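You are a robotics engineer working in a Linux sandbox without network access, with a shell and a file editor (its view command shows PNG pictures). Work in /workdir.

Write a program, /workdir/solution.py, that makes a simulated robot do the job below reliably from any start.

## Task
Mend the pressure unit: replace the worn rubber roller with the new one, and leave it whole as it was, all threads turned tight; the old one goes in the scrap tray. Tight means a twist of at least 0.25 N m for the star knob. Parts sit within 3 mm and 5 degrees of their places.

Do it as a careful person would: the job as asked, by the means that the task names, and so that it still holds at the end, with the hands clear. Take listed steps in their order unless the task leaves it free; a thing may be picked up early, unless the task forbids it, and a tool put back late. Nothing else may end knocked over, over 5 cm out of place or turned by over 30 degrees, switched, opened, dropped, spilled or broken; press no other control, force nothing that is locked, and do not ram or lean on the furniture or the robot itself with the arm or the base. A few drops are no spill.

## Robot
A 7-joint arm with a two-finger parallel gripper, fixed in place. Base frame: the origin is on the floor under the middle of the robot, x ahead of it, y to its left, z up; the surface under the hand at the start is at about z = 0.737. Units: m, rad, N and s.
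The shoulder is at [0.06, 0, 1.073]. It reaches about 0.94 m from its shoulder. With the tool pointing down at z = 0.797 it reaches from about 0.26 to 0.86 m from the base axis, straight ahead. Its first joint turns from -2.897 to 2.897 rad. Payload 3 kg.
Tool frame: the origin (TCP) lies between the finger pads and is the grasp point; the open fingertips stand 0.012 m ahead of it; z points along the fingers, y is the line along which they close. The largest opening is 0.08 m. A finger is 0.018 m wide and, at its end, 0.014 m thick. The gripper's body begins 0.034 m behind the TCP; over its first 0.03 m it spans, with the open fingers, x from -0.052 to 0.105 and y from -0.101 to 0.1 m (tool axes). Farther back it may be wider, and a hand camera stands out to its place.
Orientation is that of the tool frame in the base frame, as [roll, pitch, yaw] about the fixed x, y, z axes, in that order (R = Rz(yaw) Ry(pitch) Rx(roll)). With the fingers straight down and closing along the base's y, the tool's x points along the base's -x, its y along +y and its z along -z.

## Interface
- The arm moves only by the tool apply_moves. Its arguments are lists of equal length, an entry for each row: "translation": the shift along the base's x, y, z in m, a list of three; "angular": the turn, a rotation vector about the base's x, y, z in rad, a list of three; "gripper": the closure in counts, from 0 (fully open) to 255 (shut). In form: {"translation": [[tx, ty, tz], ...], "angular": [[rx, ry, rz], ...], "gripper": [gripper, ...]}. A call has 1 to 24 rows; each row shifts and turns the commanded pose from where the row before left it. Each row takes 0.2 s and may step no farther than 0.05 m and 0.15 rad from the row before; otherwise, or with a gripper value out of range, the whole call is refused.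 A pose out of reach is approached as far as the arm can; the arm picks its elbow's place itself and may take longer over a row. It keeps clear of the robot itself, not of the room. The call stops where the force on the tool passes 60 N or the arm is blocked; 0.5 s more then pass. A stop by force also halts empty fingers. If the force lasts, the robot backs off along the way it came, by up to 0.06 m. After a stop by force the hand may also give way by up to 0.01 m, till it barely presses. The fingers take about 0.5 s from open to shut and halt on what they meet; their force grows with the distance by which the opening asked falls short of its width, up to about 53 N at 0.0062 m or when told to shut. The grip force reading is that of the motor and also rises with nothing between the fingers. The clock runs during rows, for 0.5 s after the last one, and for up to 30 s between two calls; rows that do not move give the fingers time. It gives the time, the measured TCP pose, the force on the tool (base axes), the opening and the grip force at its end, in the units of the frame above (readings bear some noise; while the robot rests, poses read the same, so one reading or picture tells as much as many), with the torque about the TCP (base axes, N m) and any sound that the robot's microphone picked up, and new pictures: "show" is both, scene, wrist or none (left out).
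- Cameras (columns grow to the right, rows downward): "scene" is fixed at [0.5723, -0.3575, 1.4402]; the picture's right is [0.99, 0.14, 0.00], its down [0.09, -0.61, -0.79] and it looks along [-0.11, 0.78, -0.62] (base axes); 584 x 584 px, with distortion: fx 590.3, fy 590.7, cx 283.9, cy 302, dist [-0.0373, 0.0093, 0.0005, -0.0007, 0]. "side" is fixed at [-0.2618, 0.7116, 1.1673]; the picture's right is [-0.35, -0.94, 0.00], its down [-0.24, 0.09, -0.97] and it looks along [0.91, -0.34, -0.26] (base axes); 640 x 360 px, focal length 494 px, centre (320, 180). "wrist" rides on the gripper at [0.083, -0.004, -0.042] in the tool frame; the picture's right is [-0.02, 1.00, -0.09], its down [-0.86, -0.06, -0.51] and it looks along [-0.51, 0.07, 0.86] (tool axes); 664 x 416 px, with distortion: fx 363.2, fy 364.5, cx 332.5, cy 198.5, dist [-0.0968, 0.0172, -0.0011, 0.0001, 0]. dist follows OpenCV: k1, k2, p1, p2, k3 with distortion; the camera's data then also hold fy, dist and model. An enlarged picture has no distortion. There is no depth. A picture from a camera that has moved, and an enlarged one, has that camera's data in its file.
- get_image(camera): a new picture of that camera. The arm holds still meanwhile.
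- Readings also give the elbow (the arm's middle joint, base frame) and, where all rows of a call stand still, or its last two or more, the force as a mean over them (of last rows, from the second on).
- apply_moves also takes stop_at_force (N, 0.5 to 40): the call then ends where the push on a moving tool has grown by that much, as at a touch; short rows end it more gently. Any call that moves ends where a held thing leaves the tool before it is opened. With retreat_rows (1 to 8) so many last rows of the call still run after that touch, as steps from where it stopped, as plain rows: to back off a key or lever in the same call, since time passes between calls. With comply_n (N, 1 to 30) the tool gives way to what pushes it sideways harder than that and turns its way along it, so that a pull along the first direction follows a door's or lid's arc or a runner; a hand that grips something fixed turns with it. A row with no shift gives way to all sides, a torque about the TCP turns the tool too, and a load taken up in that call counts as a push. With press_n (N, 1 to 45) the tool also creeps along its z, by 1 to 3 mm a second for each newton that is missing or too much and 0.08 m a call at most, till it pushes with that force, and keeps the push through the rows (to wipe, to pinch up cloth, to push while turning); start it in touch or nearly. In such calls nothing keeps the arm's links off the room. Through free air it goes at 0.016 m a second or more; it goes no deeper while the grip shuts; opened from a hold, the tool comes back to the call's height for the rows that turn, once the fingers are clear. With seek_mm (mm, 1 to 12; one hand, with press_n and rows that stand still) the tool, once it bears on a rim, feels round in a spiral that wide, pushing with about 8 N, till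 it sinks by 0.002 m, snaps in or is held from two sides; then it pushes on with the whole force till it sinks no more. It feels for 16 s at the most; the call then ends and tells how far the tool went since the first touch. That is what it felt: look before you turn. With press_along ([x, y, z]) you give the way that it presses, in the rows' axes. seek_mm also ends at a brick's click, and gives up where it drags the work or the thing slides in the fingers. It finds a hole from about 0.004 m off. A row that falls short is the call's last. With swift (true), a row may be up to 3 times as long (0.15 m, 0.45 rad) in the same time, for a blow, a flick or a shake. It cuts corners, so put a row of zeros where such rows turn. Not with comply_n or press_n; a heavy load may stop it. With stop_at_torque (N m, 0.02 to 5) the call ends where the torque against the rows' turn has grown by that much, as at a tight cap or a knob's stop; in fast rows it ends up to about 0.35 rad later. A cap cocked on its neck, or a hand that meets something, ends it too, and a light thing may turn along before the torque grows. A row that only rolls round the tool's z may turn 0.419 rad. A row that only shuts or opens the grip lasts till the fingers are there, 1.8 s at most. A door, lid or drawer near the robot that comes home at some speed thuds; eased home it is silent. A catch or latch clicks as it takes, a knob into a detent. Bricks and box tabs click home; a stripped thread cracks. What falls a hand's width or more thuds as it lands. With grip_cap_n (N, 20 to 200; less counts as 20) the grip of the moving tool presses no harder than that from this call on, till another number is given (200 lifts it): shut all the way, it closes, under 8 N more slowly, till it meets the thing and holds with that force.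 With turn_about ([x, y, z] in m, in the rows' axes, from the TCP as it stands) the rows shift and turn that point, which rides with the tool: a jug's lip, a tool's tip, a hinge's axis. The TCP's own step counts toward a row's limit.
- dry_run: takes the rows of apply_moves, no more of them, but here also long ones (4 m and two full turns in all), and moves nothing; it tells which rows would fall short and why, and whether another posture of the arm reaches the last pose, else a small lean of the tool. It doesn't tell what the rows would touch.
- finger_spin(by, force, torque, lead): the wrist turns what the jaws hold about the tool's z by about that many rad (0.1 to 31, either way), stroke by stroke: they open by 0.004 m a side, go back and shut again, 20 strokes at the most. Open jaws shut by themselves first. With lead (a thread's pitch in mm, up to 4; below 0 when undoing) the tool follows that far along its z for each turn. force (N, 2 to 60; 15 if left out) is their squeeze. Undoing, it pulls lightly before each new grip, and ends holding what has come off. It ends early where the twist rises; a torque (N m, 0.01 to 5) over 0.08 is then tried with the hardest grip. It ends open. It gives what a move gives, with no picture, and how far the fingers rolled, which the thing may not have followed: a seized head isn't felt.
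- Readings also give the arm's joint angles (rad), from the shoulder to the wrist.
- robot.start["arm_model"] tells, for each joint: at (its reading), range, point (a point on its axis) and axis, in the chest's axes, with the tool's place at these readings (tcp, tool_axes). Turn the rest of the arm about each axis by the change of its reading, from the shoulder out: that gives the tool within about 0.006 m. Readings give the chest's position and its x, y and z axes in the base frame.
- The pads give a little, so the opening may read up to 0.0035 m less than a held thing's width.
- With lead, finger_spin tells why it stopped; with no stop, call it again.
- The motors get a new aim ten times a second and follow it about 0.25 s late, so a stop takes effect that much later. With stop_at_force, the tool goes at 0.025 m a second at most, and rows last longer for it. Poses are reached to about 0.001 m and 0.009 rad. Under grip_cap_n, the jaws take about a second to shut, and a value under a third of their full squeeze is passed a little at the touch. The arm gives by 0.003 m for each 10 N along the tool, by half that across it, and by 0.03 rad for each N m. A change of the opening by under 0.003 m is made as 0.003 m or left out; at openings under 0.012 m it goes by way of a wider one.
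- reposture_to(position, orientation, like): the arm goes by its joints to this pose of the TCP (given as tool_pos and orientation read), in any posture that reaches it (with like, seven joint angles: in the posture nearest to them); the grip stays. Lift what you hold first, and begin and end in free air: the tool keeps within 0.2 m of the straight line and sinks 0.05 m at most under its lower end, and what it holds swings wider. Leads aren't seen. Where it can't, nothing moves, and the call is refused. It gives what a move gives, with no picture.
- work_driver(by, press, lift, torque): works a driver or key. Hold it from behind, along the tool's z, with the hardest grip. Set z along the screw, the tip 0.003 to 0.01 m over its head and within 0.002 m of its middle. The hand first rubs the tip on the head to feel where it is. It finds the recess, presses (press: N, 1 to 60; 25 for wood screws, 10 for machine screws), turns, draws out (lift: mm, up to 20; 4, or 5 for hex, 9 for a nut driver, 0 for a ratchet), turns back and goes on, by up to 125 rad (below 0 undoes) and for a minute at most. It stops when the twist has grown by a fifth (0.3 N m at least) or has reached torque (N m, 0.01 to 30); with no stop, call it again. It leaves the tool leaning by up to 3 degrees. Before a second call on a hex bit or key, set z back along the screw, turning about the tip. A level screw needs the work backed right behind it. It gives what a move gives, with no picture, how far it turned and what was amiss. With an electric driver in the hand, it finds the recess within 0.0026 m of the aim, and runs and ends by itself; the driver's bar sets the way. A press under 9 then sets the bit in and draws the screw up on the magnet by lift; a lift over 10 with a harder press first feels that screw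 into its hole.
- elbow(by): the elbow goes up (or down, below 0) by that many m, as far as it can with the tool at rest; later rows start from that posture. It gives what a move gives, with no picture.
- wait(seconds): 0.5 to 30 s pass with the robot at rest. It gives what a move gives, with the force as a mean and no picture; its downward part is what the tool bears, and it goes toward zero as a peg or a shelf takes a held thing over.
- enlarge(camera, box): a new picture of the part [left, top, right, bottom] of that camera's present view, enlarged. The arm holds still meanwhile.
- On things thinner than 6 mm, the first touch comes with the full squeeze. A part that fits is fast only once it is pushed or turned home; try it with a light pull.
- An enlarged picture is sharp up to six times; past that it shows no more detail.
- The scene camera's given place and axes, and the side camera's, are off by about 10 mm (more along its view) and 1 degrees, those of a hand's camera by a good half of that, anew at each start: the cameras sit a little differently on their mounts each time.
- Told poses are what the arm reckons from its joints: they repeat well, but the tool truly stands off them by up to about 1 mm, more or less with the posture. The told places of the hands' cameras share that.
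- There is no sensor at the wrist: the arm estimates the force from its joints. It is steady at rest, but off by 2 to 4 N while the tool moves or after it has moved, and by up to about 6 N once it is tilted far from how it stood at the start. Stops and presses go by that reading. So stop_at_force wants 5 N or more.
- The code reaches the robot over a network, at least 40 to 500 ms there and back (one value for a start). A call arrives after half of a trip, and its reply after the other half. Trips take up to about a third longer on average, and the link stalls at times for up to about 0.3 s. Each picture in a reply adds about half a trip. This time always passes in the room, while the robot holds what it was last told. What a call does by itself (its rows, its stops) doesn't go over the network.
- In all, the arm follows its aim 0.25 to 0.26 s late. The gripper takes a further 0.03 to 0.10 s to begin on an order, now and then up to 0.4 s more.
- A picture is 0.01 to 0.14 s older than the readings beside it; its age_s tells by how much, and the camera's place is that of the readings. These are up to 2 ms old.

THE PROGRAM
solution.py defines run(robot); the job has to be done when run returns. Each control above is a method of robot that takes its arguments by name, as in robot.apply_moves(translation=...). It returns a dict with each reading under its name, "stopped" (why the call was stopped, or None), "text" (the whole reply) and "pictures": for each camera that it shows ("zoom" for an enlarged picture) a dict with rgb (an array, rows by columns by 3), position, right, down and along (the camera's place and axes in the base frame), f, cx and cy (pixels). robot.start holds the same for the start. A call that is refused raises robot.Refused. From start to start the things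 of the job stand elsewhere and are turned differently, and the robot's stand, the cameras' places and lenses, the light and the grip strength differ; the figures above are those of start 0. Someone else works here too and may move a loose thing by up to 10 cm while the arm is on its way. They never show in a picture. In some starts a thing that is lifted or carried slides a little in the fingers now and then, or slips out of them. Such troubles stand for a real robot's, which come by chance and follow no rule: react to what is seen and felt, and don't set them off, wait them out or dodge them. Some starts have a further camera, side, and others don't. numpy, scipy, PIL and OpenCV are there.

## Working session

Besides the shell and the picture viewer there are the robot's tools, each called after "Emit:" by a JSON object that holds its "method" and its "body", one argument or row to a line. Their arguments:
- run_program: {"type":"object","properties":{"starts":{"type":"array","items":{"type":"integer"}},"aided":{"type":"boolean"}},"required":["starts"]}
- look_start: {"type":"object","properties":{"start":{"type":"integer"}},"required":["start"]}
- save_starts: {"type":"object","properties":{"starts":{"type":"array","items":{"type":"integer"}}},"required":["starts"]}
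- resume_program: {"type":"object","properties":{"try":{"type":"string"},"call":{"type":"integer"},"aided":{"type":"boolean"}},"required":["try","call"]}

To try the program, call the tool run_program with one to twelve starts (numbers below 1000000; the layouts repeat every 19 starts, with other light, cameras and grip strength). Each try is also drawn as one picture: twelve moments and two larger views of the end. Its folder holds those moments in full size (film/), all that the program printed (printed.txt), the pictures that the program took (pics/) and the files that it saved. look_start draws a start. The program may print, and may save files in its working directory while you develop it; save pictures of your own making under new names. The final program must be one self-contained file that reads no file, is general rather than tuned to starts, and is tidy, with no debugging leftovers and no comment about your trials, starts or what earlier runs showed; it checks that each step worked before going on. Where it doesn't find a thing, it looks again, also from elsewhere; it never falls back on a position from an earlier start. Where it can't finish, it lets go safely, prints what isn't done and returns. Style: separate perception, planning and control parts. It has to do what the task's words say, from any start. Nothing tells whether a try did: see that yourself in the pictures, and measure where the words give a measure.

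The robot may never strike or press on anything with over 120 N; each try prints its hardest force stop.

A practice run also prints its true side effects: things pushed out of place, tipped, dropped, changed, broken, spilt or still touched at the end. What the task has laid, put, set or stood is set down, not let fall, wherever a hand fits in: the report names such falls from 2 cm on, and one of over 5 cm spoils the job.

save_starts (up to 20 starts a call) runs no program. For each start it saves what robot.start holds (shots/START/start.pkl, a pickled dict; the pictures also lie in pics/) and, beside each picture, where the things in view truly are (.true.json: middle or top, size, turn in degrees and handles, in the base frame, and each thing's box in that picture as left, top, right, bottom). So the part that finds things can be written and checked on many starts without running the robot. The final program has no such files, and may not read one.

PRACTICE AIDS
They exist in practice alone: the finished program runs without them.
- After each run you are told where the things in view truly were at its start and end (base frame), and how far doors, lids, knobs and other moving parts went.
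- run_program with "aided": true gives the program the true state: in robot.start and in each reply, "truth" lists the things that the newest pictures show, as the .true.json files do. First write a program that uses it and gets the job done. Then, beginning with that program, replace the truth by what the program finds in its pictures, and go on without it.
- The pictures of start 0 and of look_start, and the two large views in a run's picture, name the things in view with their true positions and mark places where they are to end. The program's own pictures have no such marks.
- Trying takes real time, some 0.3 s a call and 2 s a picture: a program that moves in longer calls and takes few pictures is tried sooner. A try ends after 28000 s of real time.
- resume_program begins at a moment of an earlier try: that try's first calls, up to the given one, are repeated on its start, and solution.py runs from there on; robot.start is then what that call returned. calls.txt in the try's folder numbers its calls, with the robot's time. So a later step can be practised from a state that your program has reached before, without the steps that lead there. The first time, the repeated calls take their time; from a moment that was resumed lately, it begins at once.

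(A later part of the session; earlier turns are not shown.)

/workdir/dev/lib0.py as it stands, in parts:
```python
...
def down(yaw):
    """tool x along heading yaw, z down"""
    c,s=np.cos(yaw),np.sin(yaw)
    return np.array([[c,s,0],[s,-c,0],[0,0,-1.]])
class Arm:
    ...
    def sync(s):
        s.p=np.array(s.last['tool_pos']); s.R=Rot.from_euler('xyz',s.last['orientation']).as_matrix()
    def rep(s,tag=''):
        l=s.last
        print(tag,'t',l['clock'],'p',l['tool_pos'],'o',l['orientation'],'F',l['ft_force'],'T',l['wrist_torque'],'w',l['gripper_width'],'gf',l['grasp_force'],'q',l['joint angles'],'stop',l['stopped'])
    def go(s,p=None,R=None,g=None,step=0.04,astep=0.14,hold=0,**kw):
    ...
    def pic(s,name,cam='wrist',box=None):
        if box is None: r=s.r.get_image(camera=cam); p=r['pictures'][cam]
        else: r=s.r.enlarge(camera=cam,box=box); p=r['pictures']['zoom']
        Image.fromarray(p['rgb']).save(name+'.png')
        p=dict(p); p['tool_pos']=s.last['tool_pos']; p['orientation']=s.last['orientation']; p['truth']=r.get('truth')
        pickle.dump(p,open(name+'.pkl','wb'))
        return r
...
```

```bash
cd /workdir; ls -R runs/002_start0 | head -80; cat runs/002_start0/calls.txt; cat > dev/mont.py <<'E'
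import sys
from PIL import Image, ImageDraw
def mont(files,out,cols=3,scale=1.0):
    ims=[Image.open(f).convert('RGB') for f in files]
    ims=[i.resize((int(i.width*scale),int(i.height*scale)),Image.LANCZOS) for i in ims]
    w=max(i.width for i in ims);h=max(i.height for i in ims)
    W=Image.new('RGB',(w*cols,h*((len(ims)+cols-1)//cols)))
    d=ImageDraw.Draw(W)
    for j,im in enumerate(ims):
        W.paste(im,(w*(j%cols),h*(j//cols))); d.text((w*(j%cols)+3,h*(j//cols)+3),'/'.join(files[j].replace('/pics','').split('/')[-2:]),fill=(255,0,255))
    W.save(out)
if __name__=='__main__': mont(sys.argv[4:],sys.argv[1],int(sys.argv[2]),float(sys.argv[3]))
E
R=runs/002_start0; python3 dev/mont.py view/a.png 2 1 $R/w2z1.png $R/w2z2.png $R/w2z3.png $R/w2z4.png; python3 dev/mont.py view/b.png 3 1 $R/w1.png $R/w2.png $R/w3.png $R/w4.png $R/w5.png $R/w5z.png $R/w6.png $R/unit_side.png $R/hand_side.png
```

```text
runs/002_start0:
calls.txt
film
film.png
hand_scene.pkl
hand_scene.png
hand_side.pkl
hand_side.png
leaf_scene.pkl
leaf_scene.png
pics
printed.txt
solution.py
unit_scene.pkl
unit_scene.png
unit_side.pkl
unit_side.png
w1.pkl
w1.png
w2.pkl
w2.png
w2z.pkl
w2z.png
w2z1.pkl
w2z1.png
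w2z2.pkl
w2z2.png
w2z3.pkl
w2z3.png
w2z4.pkl
w2z4.png
w3.pkl
w3.png
w4.pkl
w4.png
w5.pkl
w5.png
w5z.pkl
w5z.png
w6.pkl
w6.png

runs/002_start0/film:
00_0s.png
01_0s.png
02_6s.png
03_6s.png
04_6s.png
05_6s.png
06_13s.png
07_13s.png
08_13s.png
09_13s.png
10_18s.png
11_18s.png

runs/002_start0/pics:
000_scene.json
000_scene.png
000_side.json
000_side.png
000_wrist.json
000_wrist.png
001_zoom.json
001_zoom.png
002_zoom.json
002_zoom.png
003_zoom.json
003_zoom.png
005_wrist.json
005_wrist.png
008_wrist.json
008_wrist.png
009_zoom.json
009_zoom.png
010_zoom.json
010_zoom.png
011_zoom.json
011_zoom.png
012_zoom.json
1 0.1 s enlarge
2 0.4 s enlarge
3 0.8 s enlarge
4 4.2 s apply_moves
5 4.3 s get_image
6 6.5 s apply_moves
7 6.6 s get_image
8 7.0 s enlarge
9 7.3 s enlarge
10 7.6 s enlarge
11 8.0 s enlarge
12 8.3 s enlarge
13 9.7 s apply_moves
14 9.8 s get_image
15 13.2 s apply_moves
16 13.3 s get_image
17 14.8 s apply_moves
18 14.9 s get_image
19 15.2 s enlarge
20 16.7 s apply_moves
21 16.8 s get_image
22 17.2 s enlarge
23 17.5 s enlarge
```

View /workdir/view/a.png

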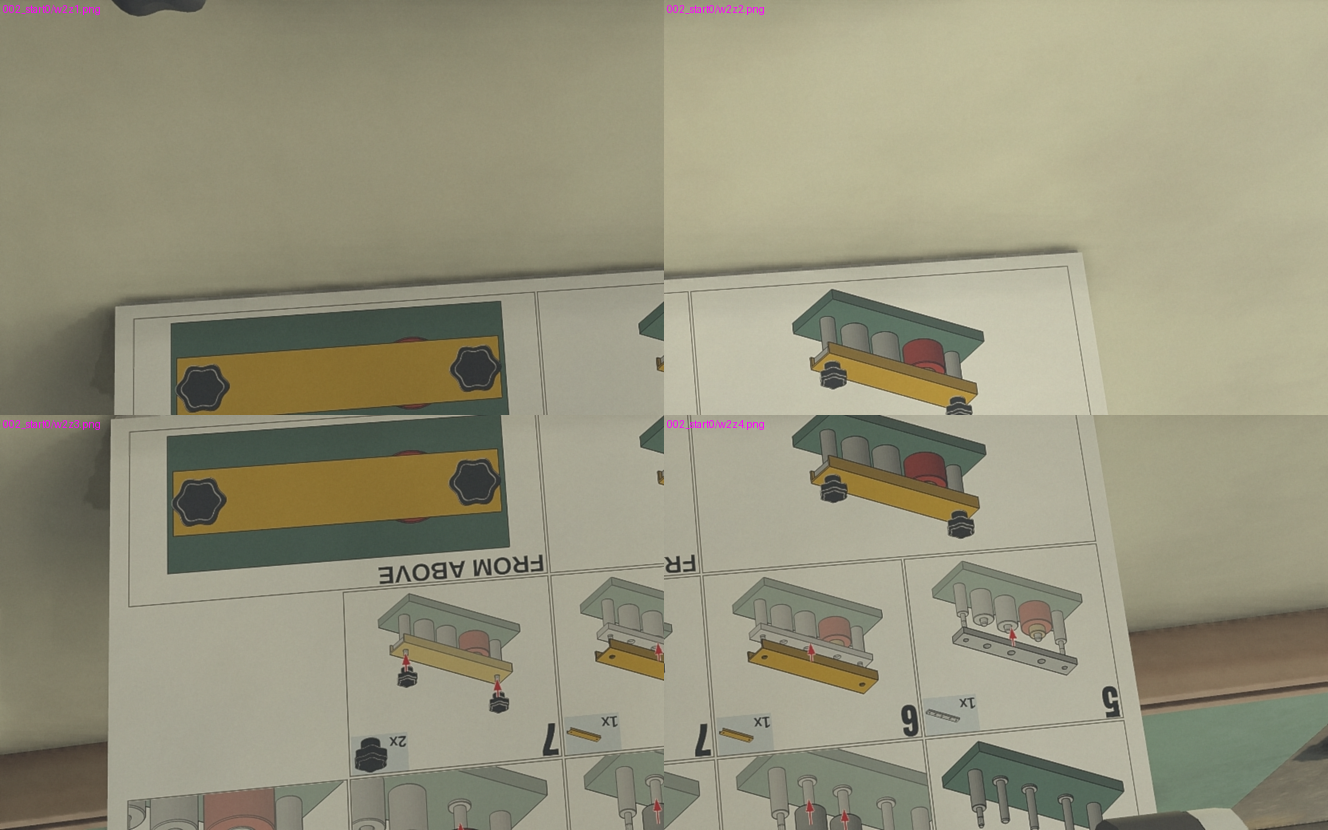

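View /workdir/view/b.png

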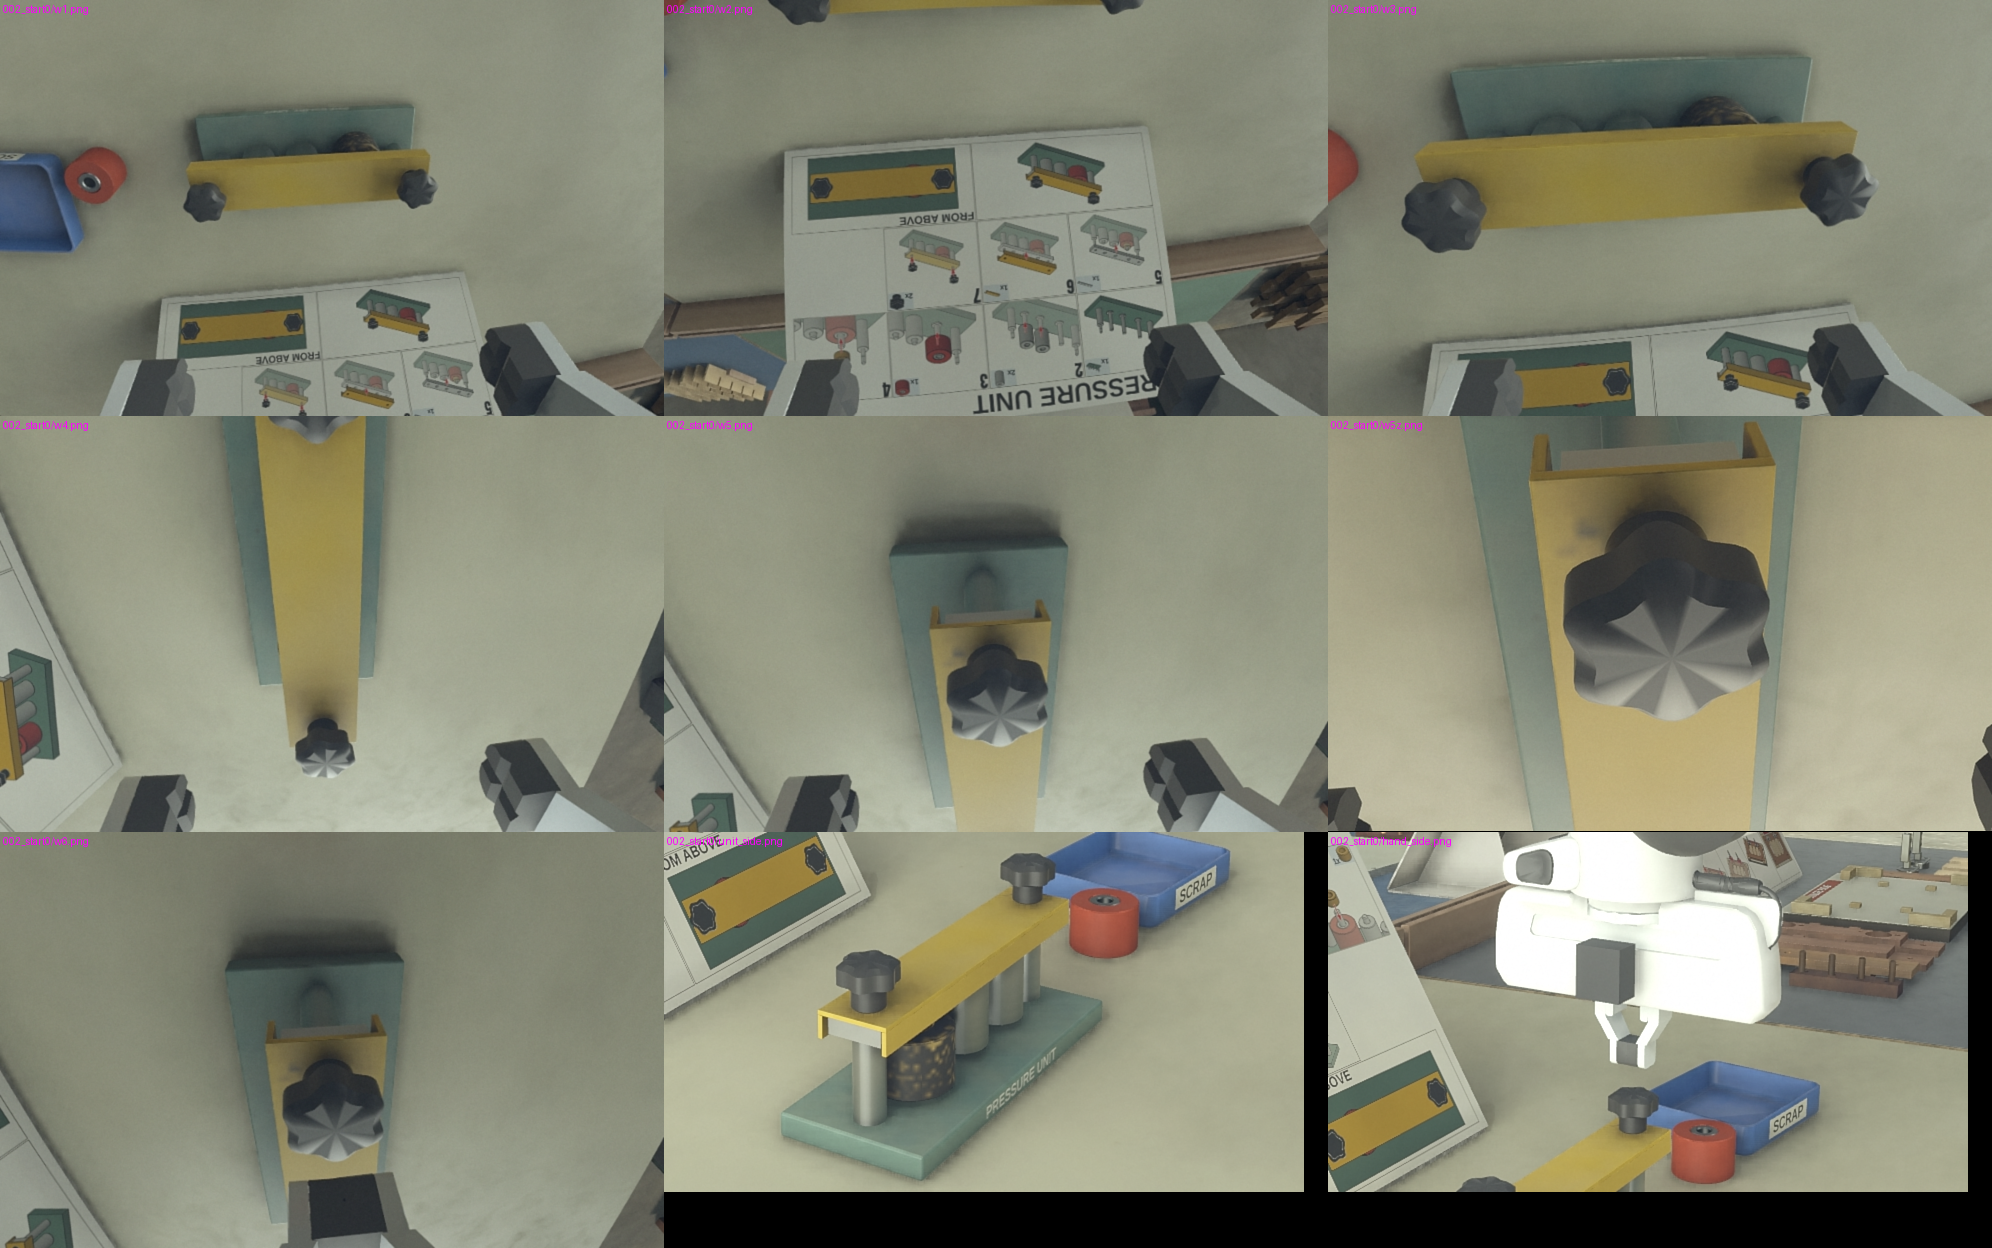

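```bash
cd /workdir; cat dev/lib0.py - > solution.py <<'E'
def cnt(w): return int(round(255*(1-w/0.08)))
def run(robot):
    a=Arm(robot)
    T=robot.start['truth']
    g=[t for t in T if t['name']=='finger guard'][0]
    c=np.array([0.5097,0.449,0.81]); yaw=np.radians(-49.2)
    u=np.array([np.cos(yaw),np.sin(yaw),0]); v=np.array([-u[1],u[0],0]); Z=np.array([0,0,1.])
    def tk(r):
        print('   ',[(t['name'],t['centre'],t['yaw'],t['tilt'],t['foot_top_z']) for t in r['truth'] if t['name'] in('star knob','roller base')])
    k=c-0.091*u; k[2]=0.846
    a.go(k+0.06*Z,down(np.radians(-93))); a.rep()
    tk(a.pic('k0'))
    a.go(k-0.004*Z,g=cnt(0.05),step=0.02); a.rep()
    tk(a.pic('k1'))
    a.go(g=255,grip_cap_n=25,hold=2); a.rep()
    tk(a.pic('k2')); a.pic('k2s','side',[230,210,330,310])
    a.last=robot.finger_spin(by=-6.28,force=30,lead=-3); print(a.last['text']); a.sync()
    tk(a.pic('k3s','side',[230,210,330,310]))
    for i in range(6):
        a.last=robot.finger_spin(by=-6.28,force=30,lead=-3); print(a.last['text']); a.sync()
        tk(a.pic(f'k4s{i}','side',[230,210,330,310]))
        if a.last['grasp_force']>5: break
    print(list(a.last))
    a.go(a.p+0.03*Z,step=0.01,stop_at_force=12); a.rep()
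    tk(a.pic('k5')); a.pic('k5s','side',[230,210,330,310])
E
```

```text
(no output)
```

Emit:
{"method": "run_program", "body": {
  "starts": [0],
  "aided": true
}}

```text
start 0: the program ran to its end; ended at 213 s after 22 calls; force stops 0; side effects: pu knob1 is still touched; picture: runs/003_start0/film.png
truly, at the start (base frame, m): new roller middle [0.662, 0.282, 0.755], turned 33.0 degrees; steel roller middle [0.515, 0.443, 0.779], turned -49.0 degrees; steel roller middle [0.544, 0.409, 0.779], turned -49.0 degrees; bridge plate middle [0.51, 0.449, 0.81], turned -49.0 degrees; finger guard middle [0.51, 0.449, 0.81], turned -49.0 degrees; star knob middle [0.45, 0.518, 0.832], turned 87.0 degrees; star knob middle [0.569, 0.38, 0.833], turned -106.0 degrees; worn rubber roller middle [0.478, 0.486, 0.773], turned -49.0 degrees; scrap top [0.758, 0.214, 0.741], turned -55.0 degrees
truly, at the end (base frame, m): new roller middle [0.662, 0.282, 0.755], turned 33.0 degrees; brass collar middle [0.477, 0.486, 0.797], turned -49.0 degrees; steel roller middle [0.514, 0.443, 0.779], turned -49.0 degrees; steel roller middle [0.543, 0.41, 0.779], turned -49.0 degrees; bridge plate middle [0.509, 0.449, 0.81], turned -49.0 degrees; finger guard middle [0.509, 0.449, 0.81], turned -49.0 degrees; star knob middle [0.449, 0.518, 0.875], turned 87.0 degrees; star knob middle [0.569, 0.38, 0.833], turned -106.0 degrees; worn rubber roller middle [0.477, 0.486, 0.773], turned -49.0 degrees; scrap top [0.758, 0.214, 0.741], turned -55.0 degrees; roller base middle [0.509, 0.449, 0.784], turned -49.0 degrees; roller leaflet middle [0.732, 0.642, 0.87], turned -48.0 degrees
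: [3.136, 0.002, 1.515]
ft_force: [-1.2, 1.0, -0.4]
mean force: [-1.22, 0.97, -0.42]
wrist_torque: [-0.09, -0.12, 0.05]
gripper_width: 0.0522
grasp_force: 0.0
joint angles: [0.182, 0.822, 0.852, 1.784, -0.78, 0.909, -3.269]
elbow: [0.3129, 0.1099, 1.2481]
chest position: [0.0, -0.0, 1.073]
chest axes: [[1.0, 0.0, 0.0], [0.0, 1.0, 0.0], [0.0, 0.0, 1.0]]
fingers rolled: -6.283
strokes: 3
    [('star knob', [0.45, 0.518, 0.837], 87.0, 0, [0.824, 0.851]), ('star knob', [0.569, 0.38, 0.833], -106.0, 0, [0.819, 0.846]), ('roller base', [0.509, 0.449, 0.784], -49.0, 0, [0.737, 0.831])]
clock: 176.0
tool_pos: [0.4493, 0.5181, 0.8538]
orientation: [-3.138, 0.002, 1.51]
ft_force: [-2.0, -0.6, -0.2]
mean force: [-1.98, -0.55, -0.12]
wrist_torque: [0.08, -0.22, -0.08]
gripper_width: 0.0522
grasp_force: 0.1
joint angles: [0.169, 0.829, 0.867, 1.78, -0.782, 0.92, -3.266]
elbow: [0.3141, 0.107, 1.2471]
chest position: [0.0, -0.0, 1.073]
chest axes: [[1.0, 0.0, 0.0], [0.0, 1.0, 0.0], [0.0, 0.0, 1.0]]
fingers rolled: -6.283
strokes: 3
    [('star knob', [0.449, 0.518, 0.838], 87.0, 0, [0.825, 0.852]), ('star knob', [0.569, 0.38, 0.833], -106.0, 0, [0.819, 0.846]), ('roller base', [0.509, 0.449, 0.784], -49.0, 0, [0.737, 0.831])]
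clock: 210.0
tool_pos: [0.4484, 0.5185, 0.862]
orientation: [3.136, 0.007, 1.504]
ft_force: [-1.7, 1.3, -2.0]
wrist_torque: [-0.18, -0.19, -0.08]
gripper_width: 0.0336
grasp_force: 29.8
joint angles: [0.166, 0.813, 0.878, 1.782, -0.78, 0.935, -3.257]
elbow: [0.3121, 0.1069, 1.2522]
chest position: [0.0, -0.0, 1.073]
chest axes: [[1.0, 0.0, 0.0], [0.0, 1.0, 0.0], [0.0, 0.0, 1.0]]
fingers rolled: -6.283
strokes: 3
stopped: it has come off its thread and is still held
    [('star knob', [0.449, 0.518, 0.845], 87.0, 1, [0.831, 0.859]), ('star knob', [0.569, 0.38, 0.833], -106.0, 0, [0.819, 0.846]), ('roller base', [0.509, 0.449, 0.784], -49.0, 0, [0.737, 0.831])]
['stopped', 'text', 'clock', 'tool_pos', 'orientation', 'ft_force', 'wrist_torque', 'gripper_width', 'grasp_force', 'joint angles', 'elbow', 'chest position', 'chest axes', 'fingers rolled', 'strokes', 'truth', 'pictures']
 t 212.1 p [0.4483, 0.518, 0.892] o [3.136, 0.007, 1.504] F [-0.6, 1.1, -1.4] T [-0.06, 0.0, -0.14] w 0.0336 gf 27.0 q [0.14, 0.768, 0.918, 1.784, -0.74, 0.977, -3.278] stop None
    [('star knob', [0.449, 0.518, 0.875], 87.0, 1, [0.861, 0.889]), ('star knob', [0.569, 0.38, 0.833], -106.0, 0, [0.819, 0.846]), ('roller base', [0.509, 0.449, 0.784], -49.0, 0, [0.737, 0.831])]
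```

```bash
cd /workdir; R=runs/003_start0; grep -v -e chest -e elbow -e "^ft_" $R/printed.txt | cut -c1-260; python3 dev/mont.py view/a.png 3 0.8 $R/k1.png $R/k2.png $R/k2s.png $R/k4s3.png $R/k5.png $R/k5s.png
```

```text
 t 2.9 p [0.4502, 0.5178, 0.9058] o [3.14, 0.002, -1.616] F [-2.3, 0.5, -0.5] T [-0.07, -0.32, -0.04] w 0.08 gf 0.1 q [0.955, 0.492, -0.031, 1.824, 0.023, 0.826, -0.616] stop None
    [('star knob', [0.45, 0.518, 0.832], 87.0, 0, [0.819, 0.846]), ('star knob', [0.569, 0.38, 0.833], -106.0, 0, [0.819, 0.846]), ('roller base', [0.51, 0.449, 0.784], -49.0, 0, [0.737, 0.831])]
 t 4.6 p [0.4504, 0.5184, 0.8424] o [-3.141, 0.001, -1.623] F [-1.0, 1.0, 1.0] T [-0.04, -0.1, 0.09] w 0.0499 gf 0.0 q [0.946, 0.604, -0.021, 1.826, 0.021, 0.71, -0.607] stop None
    [('star knob', [0.45, 0.518, 0.832], 87.0, 0, [0.819, 0.846]), ('star knob', [0.569, 0.38, 0.833], -106.0, 0, [0.819, 0.846]), ('roller base', [0.51, 0.449, 0.784], -49.0, 0, [0.737, 0.831])]
 t 7.1 p [0.4502, 0.5182, 0.8423] o [-3.141, 0.001, -1.623] F [-1.2, 1.1, 0.9] T [-0.06, -0.12, 0.13] w 0.0346 gf 25.2 q [0.946, 0.604, -0.021, 1.827, 0.021, 0.71, -0.607] stop None
    [('star knob', [0.45, 0.518, 0.832], 87.0, 0, [0.819, 0.846]), ('star knob', [0.569, 0.38, 0.833], -106.0, 0, [0.819, 0.846]), ('roller base', [0.51, 0.449, 0.784], -49.0, 0, [0.737, 0.831])]
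clock: 33.1
tool_pos: [0.4501, 0.5187, 0.8445]
orientation: [-3.142, 0.005, 1.518]
mean force: [0.75, 1.45, 1.01]
wrist_torque: [-0.1, 0.11, -0.1]
gripper_width: 0.0531
grasp_force: 0.1
joint angles: [0.314, 0.749, 0.684, 1.787, -0.621, 0.836, -3.36]
fingers rolled: -6.283
strokes: 3
    [('star knob', [0.45, 0.518, 0.834], 87.0, 0, [0.82, 0.847]), ('star knob', [0.569, 0.38, 0.833], -106.0, 0, [0.819, 0.846]), ('roller base', [0.51, 0.449, 0.784], -49.0, 0, [0.737, 0.831])]
clock: 68.6
tool_pos: [0.4499, 0.5182, 0.8469]
orientation: [3.138, 0.002, 1.52]
mean force: [-0.51, 0.8, -1.18]
wrist_torque: [-0.05, -0.11, 0.0]
gripper_width: 0.0522
grasp_force: 0.0
joint angles: [0.237, 0.791, 0.778, 1.785, -0.714, 0.871, -3.309]
fingers rolled: -6.283
strokes: 3
    [('star knob', [0.45, 0.518, 0.835], 87.0, 0, [0.821, 0.848]), ('star knob', [0.569, 0.38, 0.833], -106.0, 0, [0.819, 0.846]), ('roller base', [0.51, 0.449, 0.784], -49.0, 0, [0.737, 0.831])]
clock: 104.1
tool_pos: [0.45, 0.518, 0.8491]
orientation: [-3.138, -0.002, 1.517]
mean force: [-1.96, 1.72, 0.44]
wrist_torque: [-0.04, -0.19, -0.05]
gripper_width: 0.0522
grasp_force: 0.0
joint angles: [0.195, 0.815, 0.831, 1.784, -0.754, 0.895, -3.288]
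fingers rolled: -6.283
strokes: 3
    [('star knob', [0.45, 0.518, 0.836], 87.0, 0, [0.822, 0.849]), ('star knob', [0.569, 0.38, 0.833], -106.0, 0, [0.819, 0.846]), ('roller base', [0.51, 0.449, 0.784], -49.0, 0, [0.737, 0.831])]
clock: 140.3
tool_pos: [0.4494, 0.518, 0.8514]
orientation: [3.136, 0.002, 1.515]
mean force: [-1.22, 0.97, -0.42]
wrist_torque: [-0.09, -0.12, 0.05]
gripper_width: 0.0522
grasp_force: 0.0
joint angles: [0.182, 0.822, 0.852, 1.784, -0.78, 0.909, -3.269]
fingers rolled: -6.283
strokes: 3
    [('star knob', [0.45, 0.518, 0.837], 87.0, 0, [0.824, 0.851]), ('star knob', [0.569, 0.38, 0.833], -106.0, 0, [0.819, 0.846]), ('roller base', [0.509, 0.449, 0.784], -49.0, 0, [0.737, 0.831])]
clock: 176.0
tool_pos: [0.4493, 0.5181, 0.8538]
orientation: [-3.138, 0.002, 1.51]
mean force: [-1.98, -0.55, -0.12]
wrist_torque: [0.08, -0.22, -0.08]
gripper_width: 0.0522
grasp_force: 0.1
joint angles: [0.169, 0.829, 0.867, 1.78, -0.782, 0.92, -3.266]
fingers rolled: -6.283
strokes: 3
    [('star knob', [0.449, 0.518, 0.838], 87.0, 0, [0.825, 0.852]), ('star knob', [0.569, 0.38, 0.833], -106.0, 0, [0.819, 0.846]), ('roller base', [0.509, 0.449, 0.784], -49.0, 0, [0.737, 0.831])]
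clock: 210.0
tool_pos: [0.4484, 0.5185, 0.862]
orientation: [3.136, 0.007, 1.504]
wrist_torque: [-0.18, -0.19, -0.08]
gripper_width: 0.0336
grasp_force: 29.8
joint angles: [0.166, 0.813, 0.878, 1.782, -0.78, 0.935, -3.257]
fingers rolled: -6.283
strokes: 3
stopped: it has come off its thread and is still held
    [('star knob', [0.449, 0.518, 0.845], 87.0, 1, [0.831, 0.859]), ('star knob', [0.569, 0.38, 0.833], -106.0, 0, [0.819, 0.846]), ('roller base', [0.509, 0.449, 0.784], -49.0, 0, [0.737, 0.831])]
 t 212.1 p [0.4483, 0.518, 0.892] o [3.136, 0.007, 1.504] F [-0.6, 1.1, -1.4] T [-0.06, 0.0, -0.14] w 0.0336 gf 27.0 q [0.14, 0.768, 0.918, 1.784, -0.74, 0.977, -3.278] stop None
    [('star knob', [0.449, 0.518, 0.875], 87.0, 1, [0.861, 0.889]), ('star knob', [0.569, 0.38, 0.833], -106.0, 0, [0.819, 0.846]), ('roller base', [0.509, 0.449, 0.784], -49.0, 0, [0.737, 0.831])]
```

View /workdir/view/a.png

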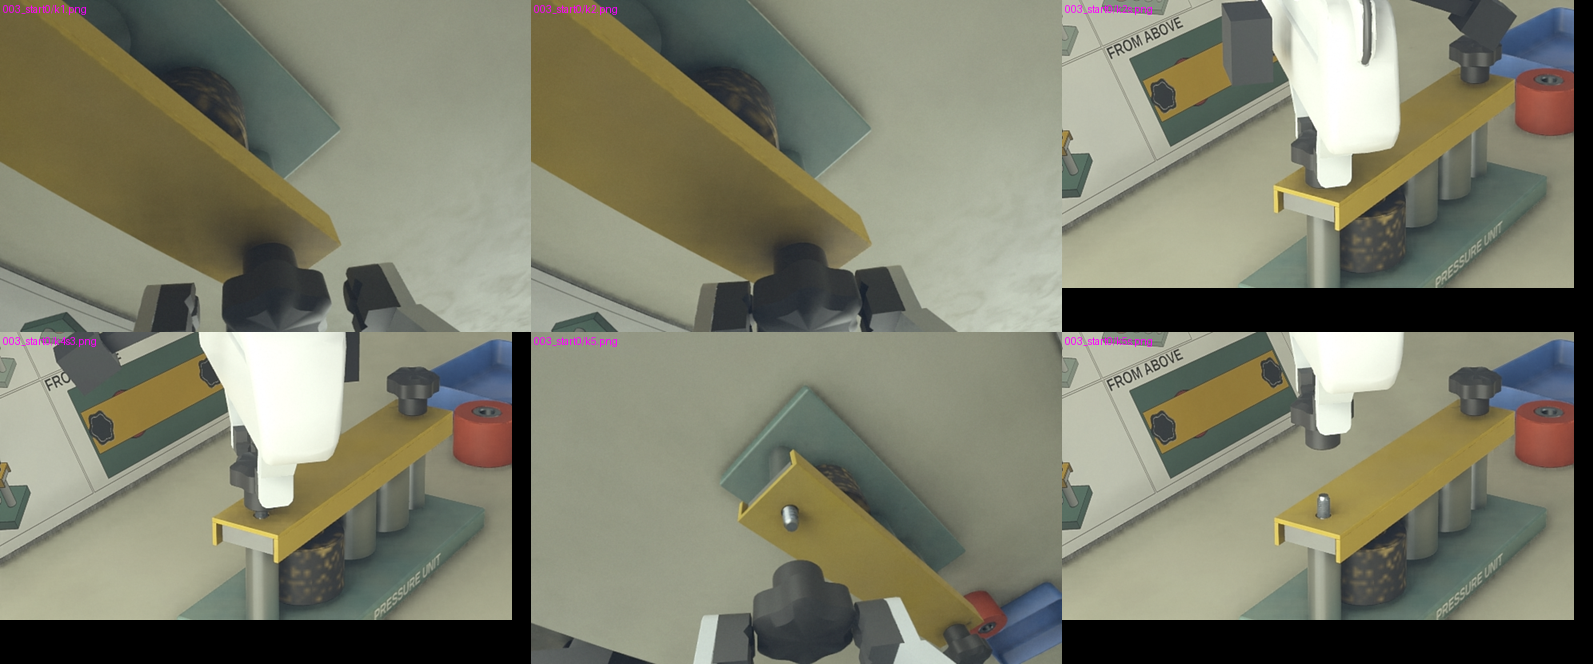

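```bash
cd /workdir; python3 - <<'E'
import pickle,numpy as np
from scipy.spatial.transform import Rotation as Rot
np.set_printoptions(precision=3,suppress=True)
for i in range(20):
    s=pickle.load(open(f'shots/{i}/start.pkl','rb'))
    R=Rot.from_euler('xyz',s['orientation']).as_matrix(); w=s['pictures']['wrist']
    print(i,R.T@(w['position']-s['tool_pos']),R.T@w['along'],R.T@w['right'],w['f'],w['cx'],w['cy'],w['dist'][:2])
E
cat dev/lib0.py - > solution.py <<'E'
def cnt(w): return int(round(255*(1-w/0.08)))
def run(robot):
    a=Arm(robot)
    c=np.array([0.5097,0.449,0.0]); yaw=np.radians(-49.2)
    u=np.array([np.cos(yaw),np.sin(yaw),0]); v=np.array([-u[1],u[0],0]); Z=np.array([0,0,1.])
    def tk(r,names=('star knob','roller base')):
        print('   ',[(t['name'],t['centre'],t['yaw'],t['tilt'],t['foot_top_z']) for t in r['truth'] if t['name'] in names])
    def P(x,y,z): return c+x*u+y*v+z*Z
    def survey(tag,z):
        for i,(dy,x,y) in enumerate([(0,0,0),(-90,0,0.0),(-180,0,0)]):
            a.go(P(x,y,z),down(yaw+np.radians(dy))); a.pic(f'{tag}{i}')
    survey('s0_',0.95)
    for i,(tilt,y,z) in enumerate([(0.4,-0.08,0.89),(-0.4,0.07,0.93)]):
        a.go(P(0,y,z),Rot.from_rotvec(u*tilt).as_matrix()@down(yaw-np.pi/2)); a.pic(f's0_t{i}')
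    for n,(x,ky) in enumerate([(-0.091,87),(0.091,-106)]):
        k=P(x,0,0.842)
        mid=np.degrees(np.arctan2(k[1],k[0]-0.06))-180
        y0=mid-120; y0=ky+60*round((y0-ky)/60)
        a.go(k+0.06*Z,down(np.radians(mid))); 
        a.go(k+0.06*Z,down(np.radians(y0))); a.rep()
        tk(a.pic(f'k{n}_0'))
        a.go(k,g=cnt(0.05),step=0.02); a.rep()
        for s in range(14):
            a.go(g=255,grip_cap_n=40); a.rep('shut')
            t0=time.time()
            try:
                a.last=robot.apply_moves(translation=[[0,0,0.0008/11]]*11,angular=[[0,0,np.radians(240)/11]]*11,gripper=[255]*11)
                a.p=a.p+0.0008*Z
            except robot.Refused as e:
                print(e)
                a.last=robot.apply_moves(translation=[[0,0,0]]*11,angular=[[0,0,np.radians(240)/11]]*11,gripper=[255]*11)
                a.go(a.p+0.0008*Z)
            a.R=down(np.radians(y0+240))
            a.rep('turned'); tk(a.last)
            if s>=6:
                p=a.p.copy()
                a.go(p+0.004*Z,step=0.001,stop_at_force=6); a.rep('pull');tk(a.last)
                if not a.last['stopped'] and a.last['ft_force'][2]>-5: break
                a.go(p)
            a.go(g=cnt(0.046))
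            a.last=robot.apply_moves(translation=[[0,0,0]]*11,angular=[[0,0,-np.radians(240)/11]]*11,gripper=[a.g]*11)
            a.R=down(np.radians(y0))
        a.go(a.p+0.03*Z); a.rep('off')
        tk(a.pic(f'k{n}_1'))
        a.go(P(x,-0.11,0.88),down(np.radians(mid)))
        a.go(P(x,-0.11,0.77)); tk(a.pic(f'k{n}_2'))
        a.go(P(x,-0.11,0.755),step=0.002,stop_at_force=6); a.rep('down');tk(a.last)
        a.go(g=cnt(0.055)); a.go(P(x,-0.11,0.82)); tk(a.pic(f'k{n}_3')); a.go(P(x,-0.11,0.9))
    survey('s1_',0.92)
E
```

```text
0 [ 0.082 -0.003 -0.042] [-0.513  0.067  0.856] [-0.02   0.996 -0.09 ] 363.2 332.5 198.5 [-0.097  0.017]
1 [ 0.093  0.    -0.043] [-0.603 -0.034  0.797] [0.061 0.994 0.088] 409.1 344.9 220.5 [-0.078  0.009]
2 [ 0.088  0.004 -0.042] [-0.591  0.063  0.805] [0.113 0.993 0.006] 334.6 324.2 203.4 [-0.075  0.017]
3 [ 0.089  0.001 -0.046] [-0.56   0.004  0.829] [-0.072  0.996 -0.053] 399.8 335.1 199.2 [-0.062  0.01 ]
4 [ 0.087 -0.006 -0.042] [-0.569  0.017  0.822] [0.049 0.999 0.014] 354.9 337.8 206.9 [-0.094  0.026]
5 [ 0.087 -0.002 -0.041] [-0.615  0.043  0.787] [-0.047  0.995 -0.09 ] 367.0 340.3 207.6 [-0.13   0.038]
6 [ 0.082  0.006 -0.042] [-0.623  0.028  0.781] [-0.052  0.996 -0.077] 381.5 339.2 208.0 [-0.068 -0.001]
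7 [ 0.09  -0.004 -0.041] [-0.605  0.067  0.793] [ 0.109  0.994 -0.001] 325.3 327.0 204.0 [-0.066  0.008]
8 [ 0.087 -0.006 -0.046] [-0.575  0.028  0.818] [-0.001  0.999 -0.035] 384.2 323.9 196.2 [-0.059  0.014]
9 [ 0.085  0.003 -0.046] [-0.614  0.002  0.789] [0.083 0.995 0.061] 391.9 331.8 198.4 [-0.123  0.036]
10 [ 0.091 -0.006 -0.045] [-0.514  0.009  0.858] [-0.076  0.995 -0.057] 337.1 337.0 207.2 [-0.081  0.009]
11 [ 0.087  0.004 -0.041] [-0.51   0.034  0.86 ] [0.085 0.996 0.011] 364.9 331.5 206.5 [-0.092  0.028]
12 [ 0.085  0.002 -0.043] [-0.596 -0.03   0.802] [-0.048  0.999  0.001] 318.3 351.9 205.7 [-0.058  0.031]
13 [ 0.089  0.001 -0.04 ] [-0.595 -0.008  0.804] [-0.064  0.997 -0.038] 398.1 318.2 211.3 [-0.133  0.038]
14 [ 0.088  0.002 -0.041] [-0.494  0.059  0.867] [-0.044  0.995 -0.092] 356.9 331.8 206.8 [-0.097  0.038]
15 [ 0.089  0.001 -0.042] [-0.591 -0.047  0.805] [-0.024  0.999  0.041] 373.4 350.1 209.0 [-0.127  0.035]
16 [ 0.087 -0.002 -0.043] [-0.624  0.059  0.779] [-0.042  0.993 -0.109] 358.9 318.2 207.7 [-0.128  0.044]
17 [ 0.092 -0.003 -0.045] [-0.547 -0.06   0.835] [-0.045  0.998  0.042] 376.1 335.0 207.7 [-0.081  0.022]
18 [ 0.09  -0.    -0.045] [-0.591  0.052  0.805] [-0.023  0.996 -0.081] 324.6 346.3 213.7 [-0.056  0.006]
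19 [ 0.091  0.002 -0.044] [-0.591  0.063  0.804] [0.106 0.994 0.   ] 363.7 330.2 202.7 [-0.066  0.003]
```

Emit:
{"method": "run_program", "body": {
  "starts": [0],
  "aided": true
}}

```text
start 0: the program ran to its end; ended at 207 s after 116 calls; force stops 0; side effects: none; picture: runs/004_start0/film.png
truly, at the start (base frame, m): new roller middle [0.662, 0.282, 0.755], turned 33.0 degrees; steel roller middle [0.515, 0.443, 0.779], turned -49.0 degrees; steel roller middle [0.544, 0.409, 0.779], turned -49.0 degrees; bridge plate middle [0.51, 0.449, 0.81], turned -49.0 degrees; finger guard middle [0.51, 0.449, 0.81], turned -49.0 degrees; star knob middle [0.45, 0.518, 0.832], turned 87.0 degrees; star knob middle [0.569, 0.38, 0.833], turned -106.0 degrees; worn rubber roller middle [0.478, 0.486, 0.773], turned -49.0 degrees; scrap top [0.758, 0.214, 0.741], turned -55.0 degrees
truly, at the end (base frame, m): new roller middle [0.662, 0.282, 0.755], turned 33.0 degrees; steel roller middle [0.515, 0.444, 0.779], turned -49.0 degrees; steel roller middle [0.544, 0.41, 0.779], turned -49.0 degrees; bridge plate middle [0.51, 0.449, 0.81], turned -49.0 degrees; finger guard middle [0.51, 0.449, 0.81], turned -49.0 degrees; star knob middle [0.369, 0.443, 0.751], turned -3.0 degrees; star knob middle [0.486, 0.31, 0.751], turned -80.0 degrees; worn rubber roller middle [0.478, 0.486, 0.773], turned -49.0 degrees; scrap top [0.758, 0.214, 0.741], turned -55.0 degrees; roller base middle [0.51, 0.449, 0.784], turned -49.0 degrees; roller leaflet middle [0.732, 0.642, 0.87], turned -48.0 degrees; scrap tray middle [0.758, 0.214, 0.751], turned -55.0 degrees
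's line, as far along as the tool got
    [('star knob', [0.369, 0.443, 0.751], -3.0, 0, [0.737, 0.764]), ('star knob', [0.569, 0.379, 0.838], 138.0, 0, [0.825, 0.852]), ('roller base', [0.51, 0.449, 0.784], -50.0, 0, [0.737, 0.831])]
shut t 180.8 p [0.5691, 0.3804, 0.8481] o [-3.141, 0.002, 1.286] F [-1.7, -1.8, 1.0] T [-0.08, -0.23, -0.05] w 0.0342 gf 36.0 q [1.496, 0.887, -0.972, 1.822, 0.902, 0.953, 1.969] stop None
turned t 183.6 p [0.5702, 0.3796, 0.8489] o [-3.138, -0.005, -0.805] F [3.8, -3.2, -1.3] T [-0.19, 0.0, -0.04] w 0.0342 gf 35.8 q [0.918, 0.581, -0.293, 1.883, 0.237, 0.707, -1.848] stop None
    [('star knob', [0.369, 0.443, 0.751], -3.0, 0, [0.737, 0.764]), ('star knob', [0.569, 0.38, 0.839], 18.0, 1, [0.825, 0.853]), ('roller base', [0.51, 0.449, 0.784], -49.0, 0, [0.737, 0.831])]
pull t 185.2 p [0.5693, 0.3806, 0.8534] o [-3.136, -0.004, -0.807] F [1.3, -1.0, 0.3] T [-0.06, -0.24, -0.03] w 0.0342 gf 35.8 q [0.92, 0.572, -0.293, 1.883, 0.236, 0.714, -1.843] stop None
    [('star knob', [0.369, 0.443, 0.751], -3.0, 0, [0.737, 0.764]), ('star knob', [0.569, 0.382, 0.844], 18.0, 1, [0.83, 0.857]), ('roller base', [0.51, 0.449, 0.784], -49.0, 0, [0.737, 0.831])]
off t 186.1 p [0.5686, 0.3816, 0.8828] o [3.141, 0.002, -0.805] F [-1.9, 1.8, -1.9] T [-0.11, -0.21, -0.08] w 0.0342 gf 35.8 q [0.922, 0.518, -0.298, 1.88, 0.213, 0.775, -1.831] stop None
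    [('star knob', [0.369, 0.443, 0.751], -3.0, 0, [0.737, 0.764]), ('star knob', [0.568, 0.382, 0.873], 18.0, 0, [0.86, 0.887]), ('roller base', [0.51, 0.449, 0.784], -49.0, 0, [0.737, 0.831])]
    [('star knob', [0.369, 0.443, 0.751], -3.0, 0, [0.737, 0.764]), ('star knob', [0.486, 0.31, 0.761], -80.0, 0, [0.747, 0.774]), ('roller base', [0.51, 0.449, 0.784], -49.0, 0, [0.737, 0.831])]
down t 193.4 p [0.4854, 0.3093, 0.7607] o [-3.138, 0.002, -2.501] F [-1.8, 0.3, 0.8] T [-0.1, -0.21, -0.04] w 0.0342 gf 35.9 q [1.124, 0.602, -0.424, 2.234, 0.604, 0.415, -0.436] stop stopped in row 7: the force on the tool changed by as much as was asked; the commanded pose now lies on the row's line, as far along as the tool got
    [('star knob', [0.369, 0.443, 0.751], -3.0, 0, [0.737, 0.764]), ('star knob', [0.487, 0.31, 0.751], -80.0, 0, [0.737, 0.765]), ('roller base', [0.51, 0.449, 0.784], -49.0, 0, [0.737, 0.831])]
    [('star knob', [0.369, 0.443, 0.751], -3.0, 0, [0.737, 0.764]), ('star knob', [0.486, 0.31, 0.751], -80.0, 0, [0.737, 0.764]), ('roller base', [0.51, 0.449, 0.784], -49.0, 0, [0.737, 0.831])]
```

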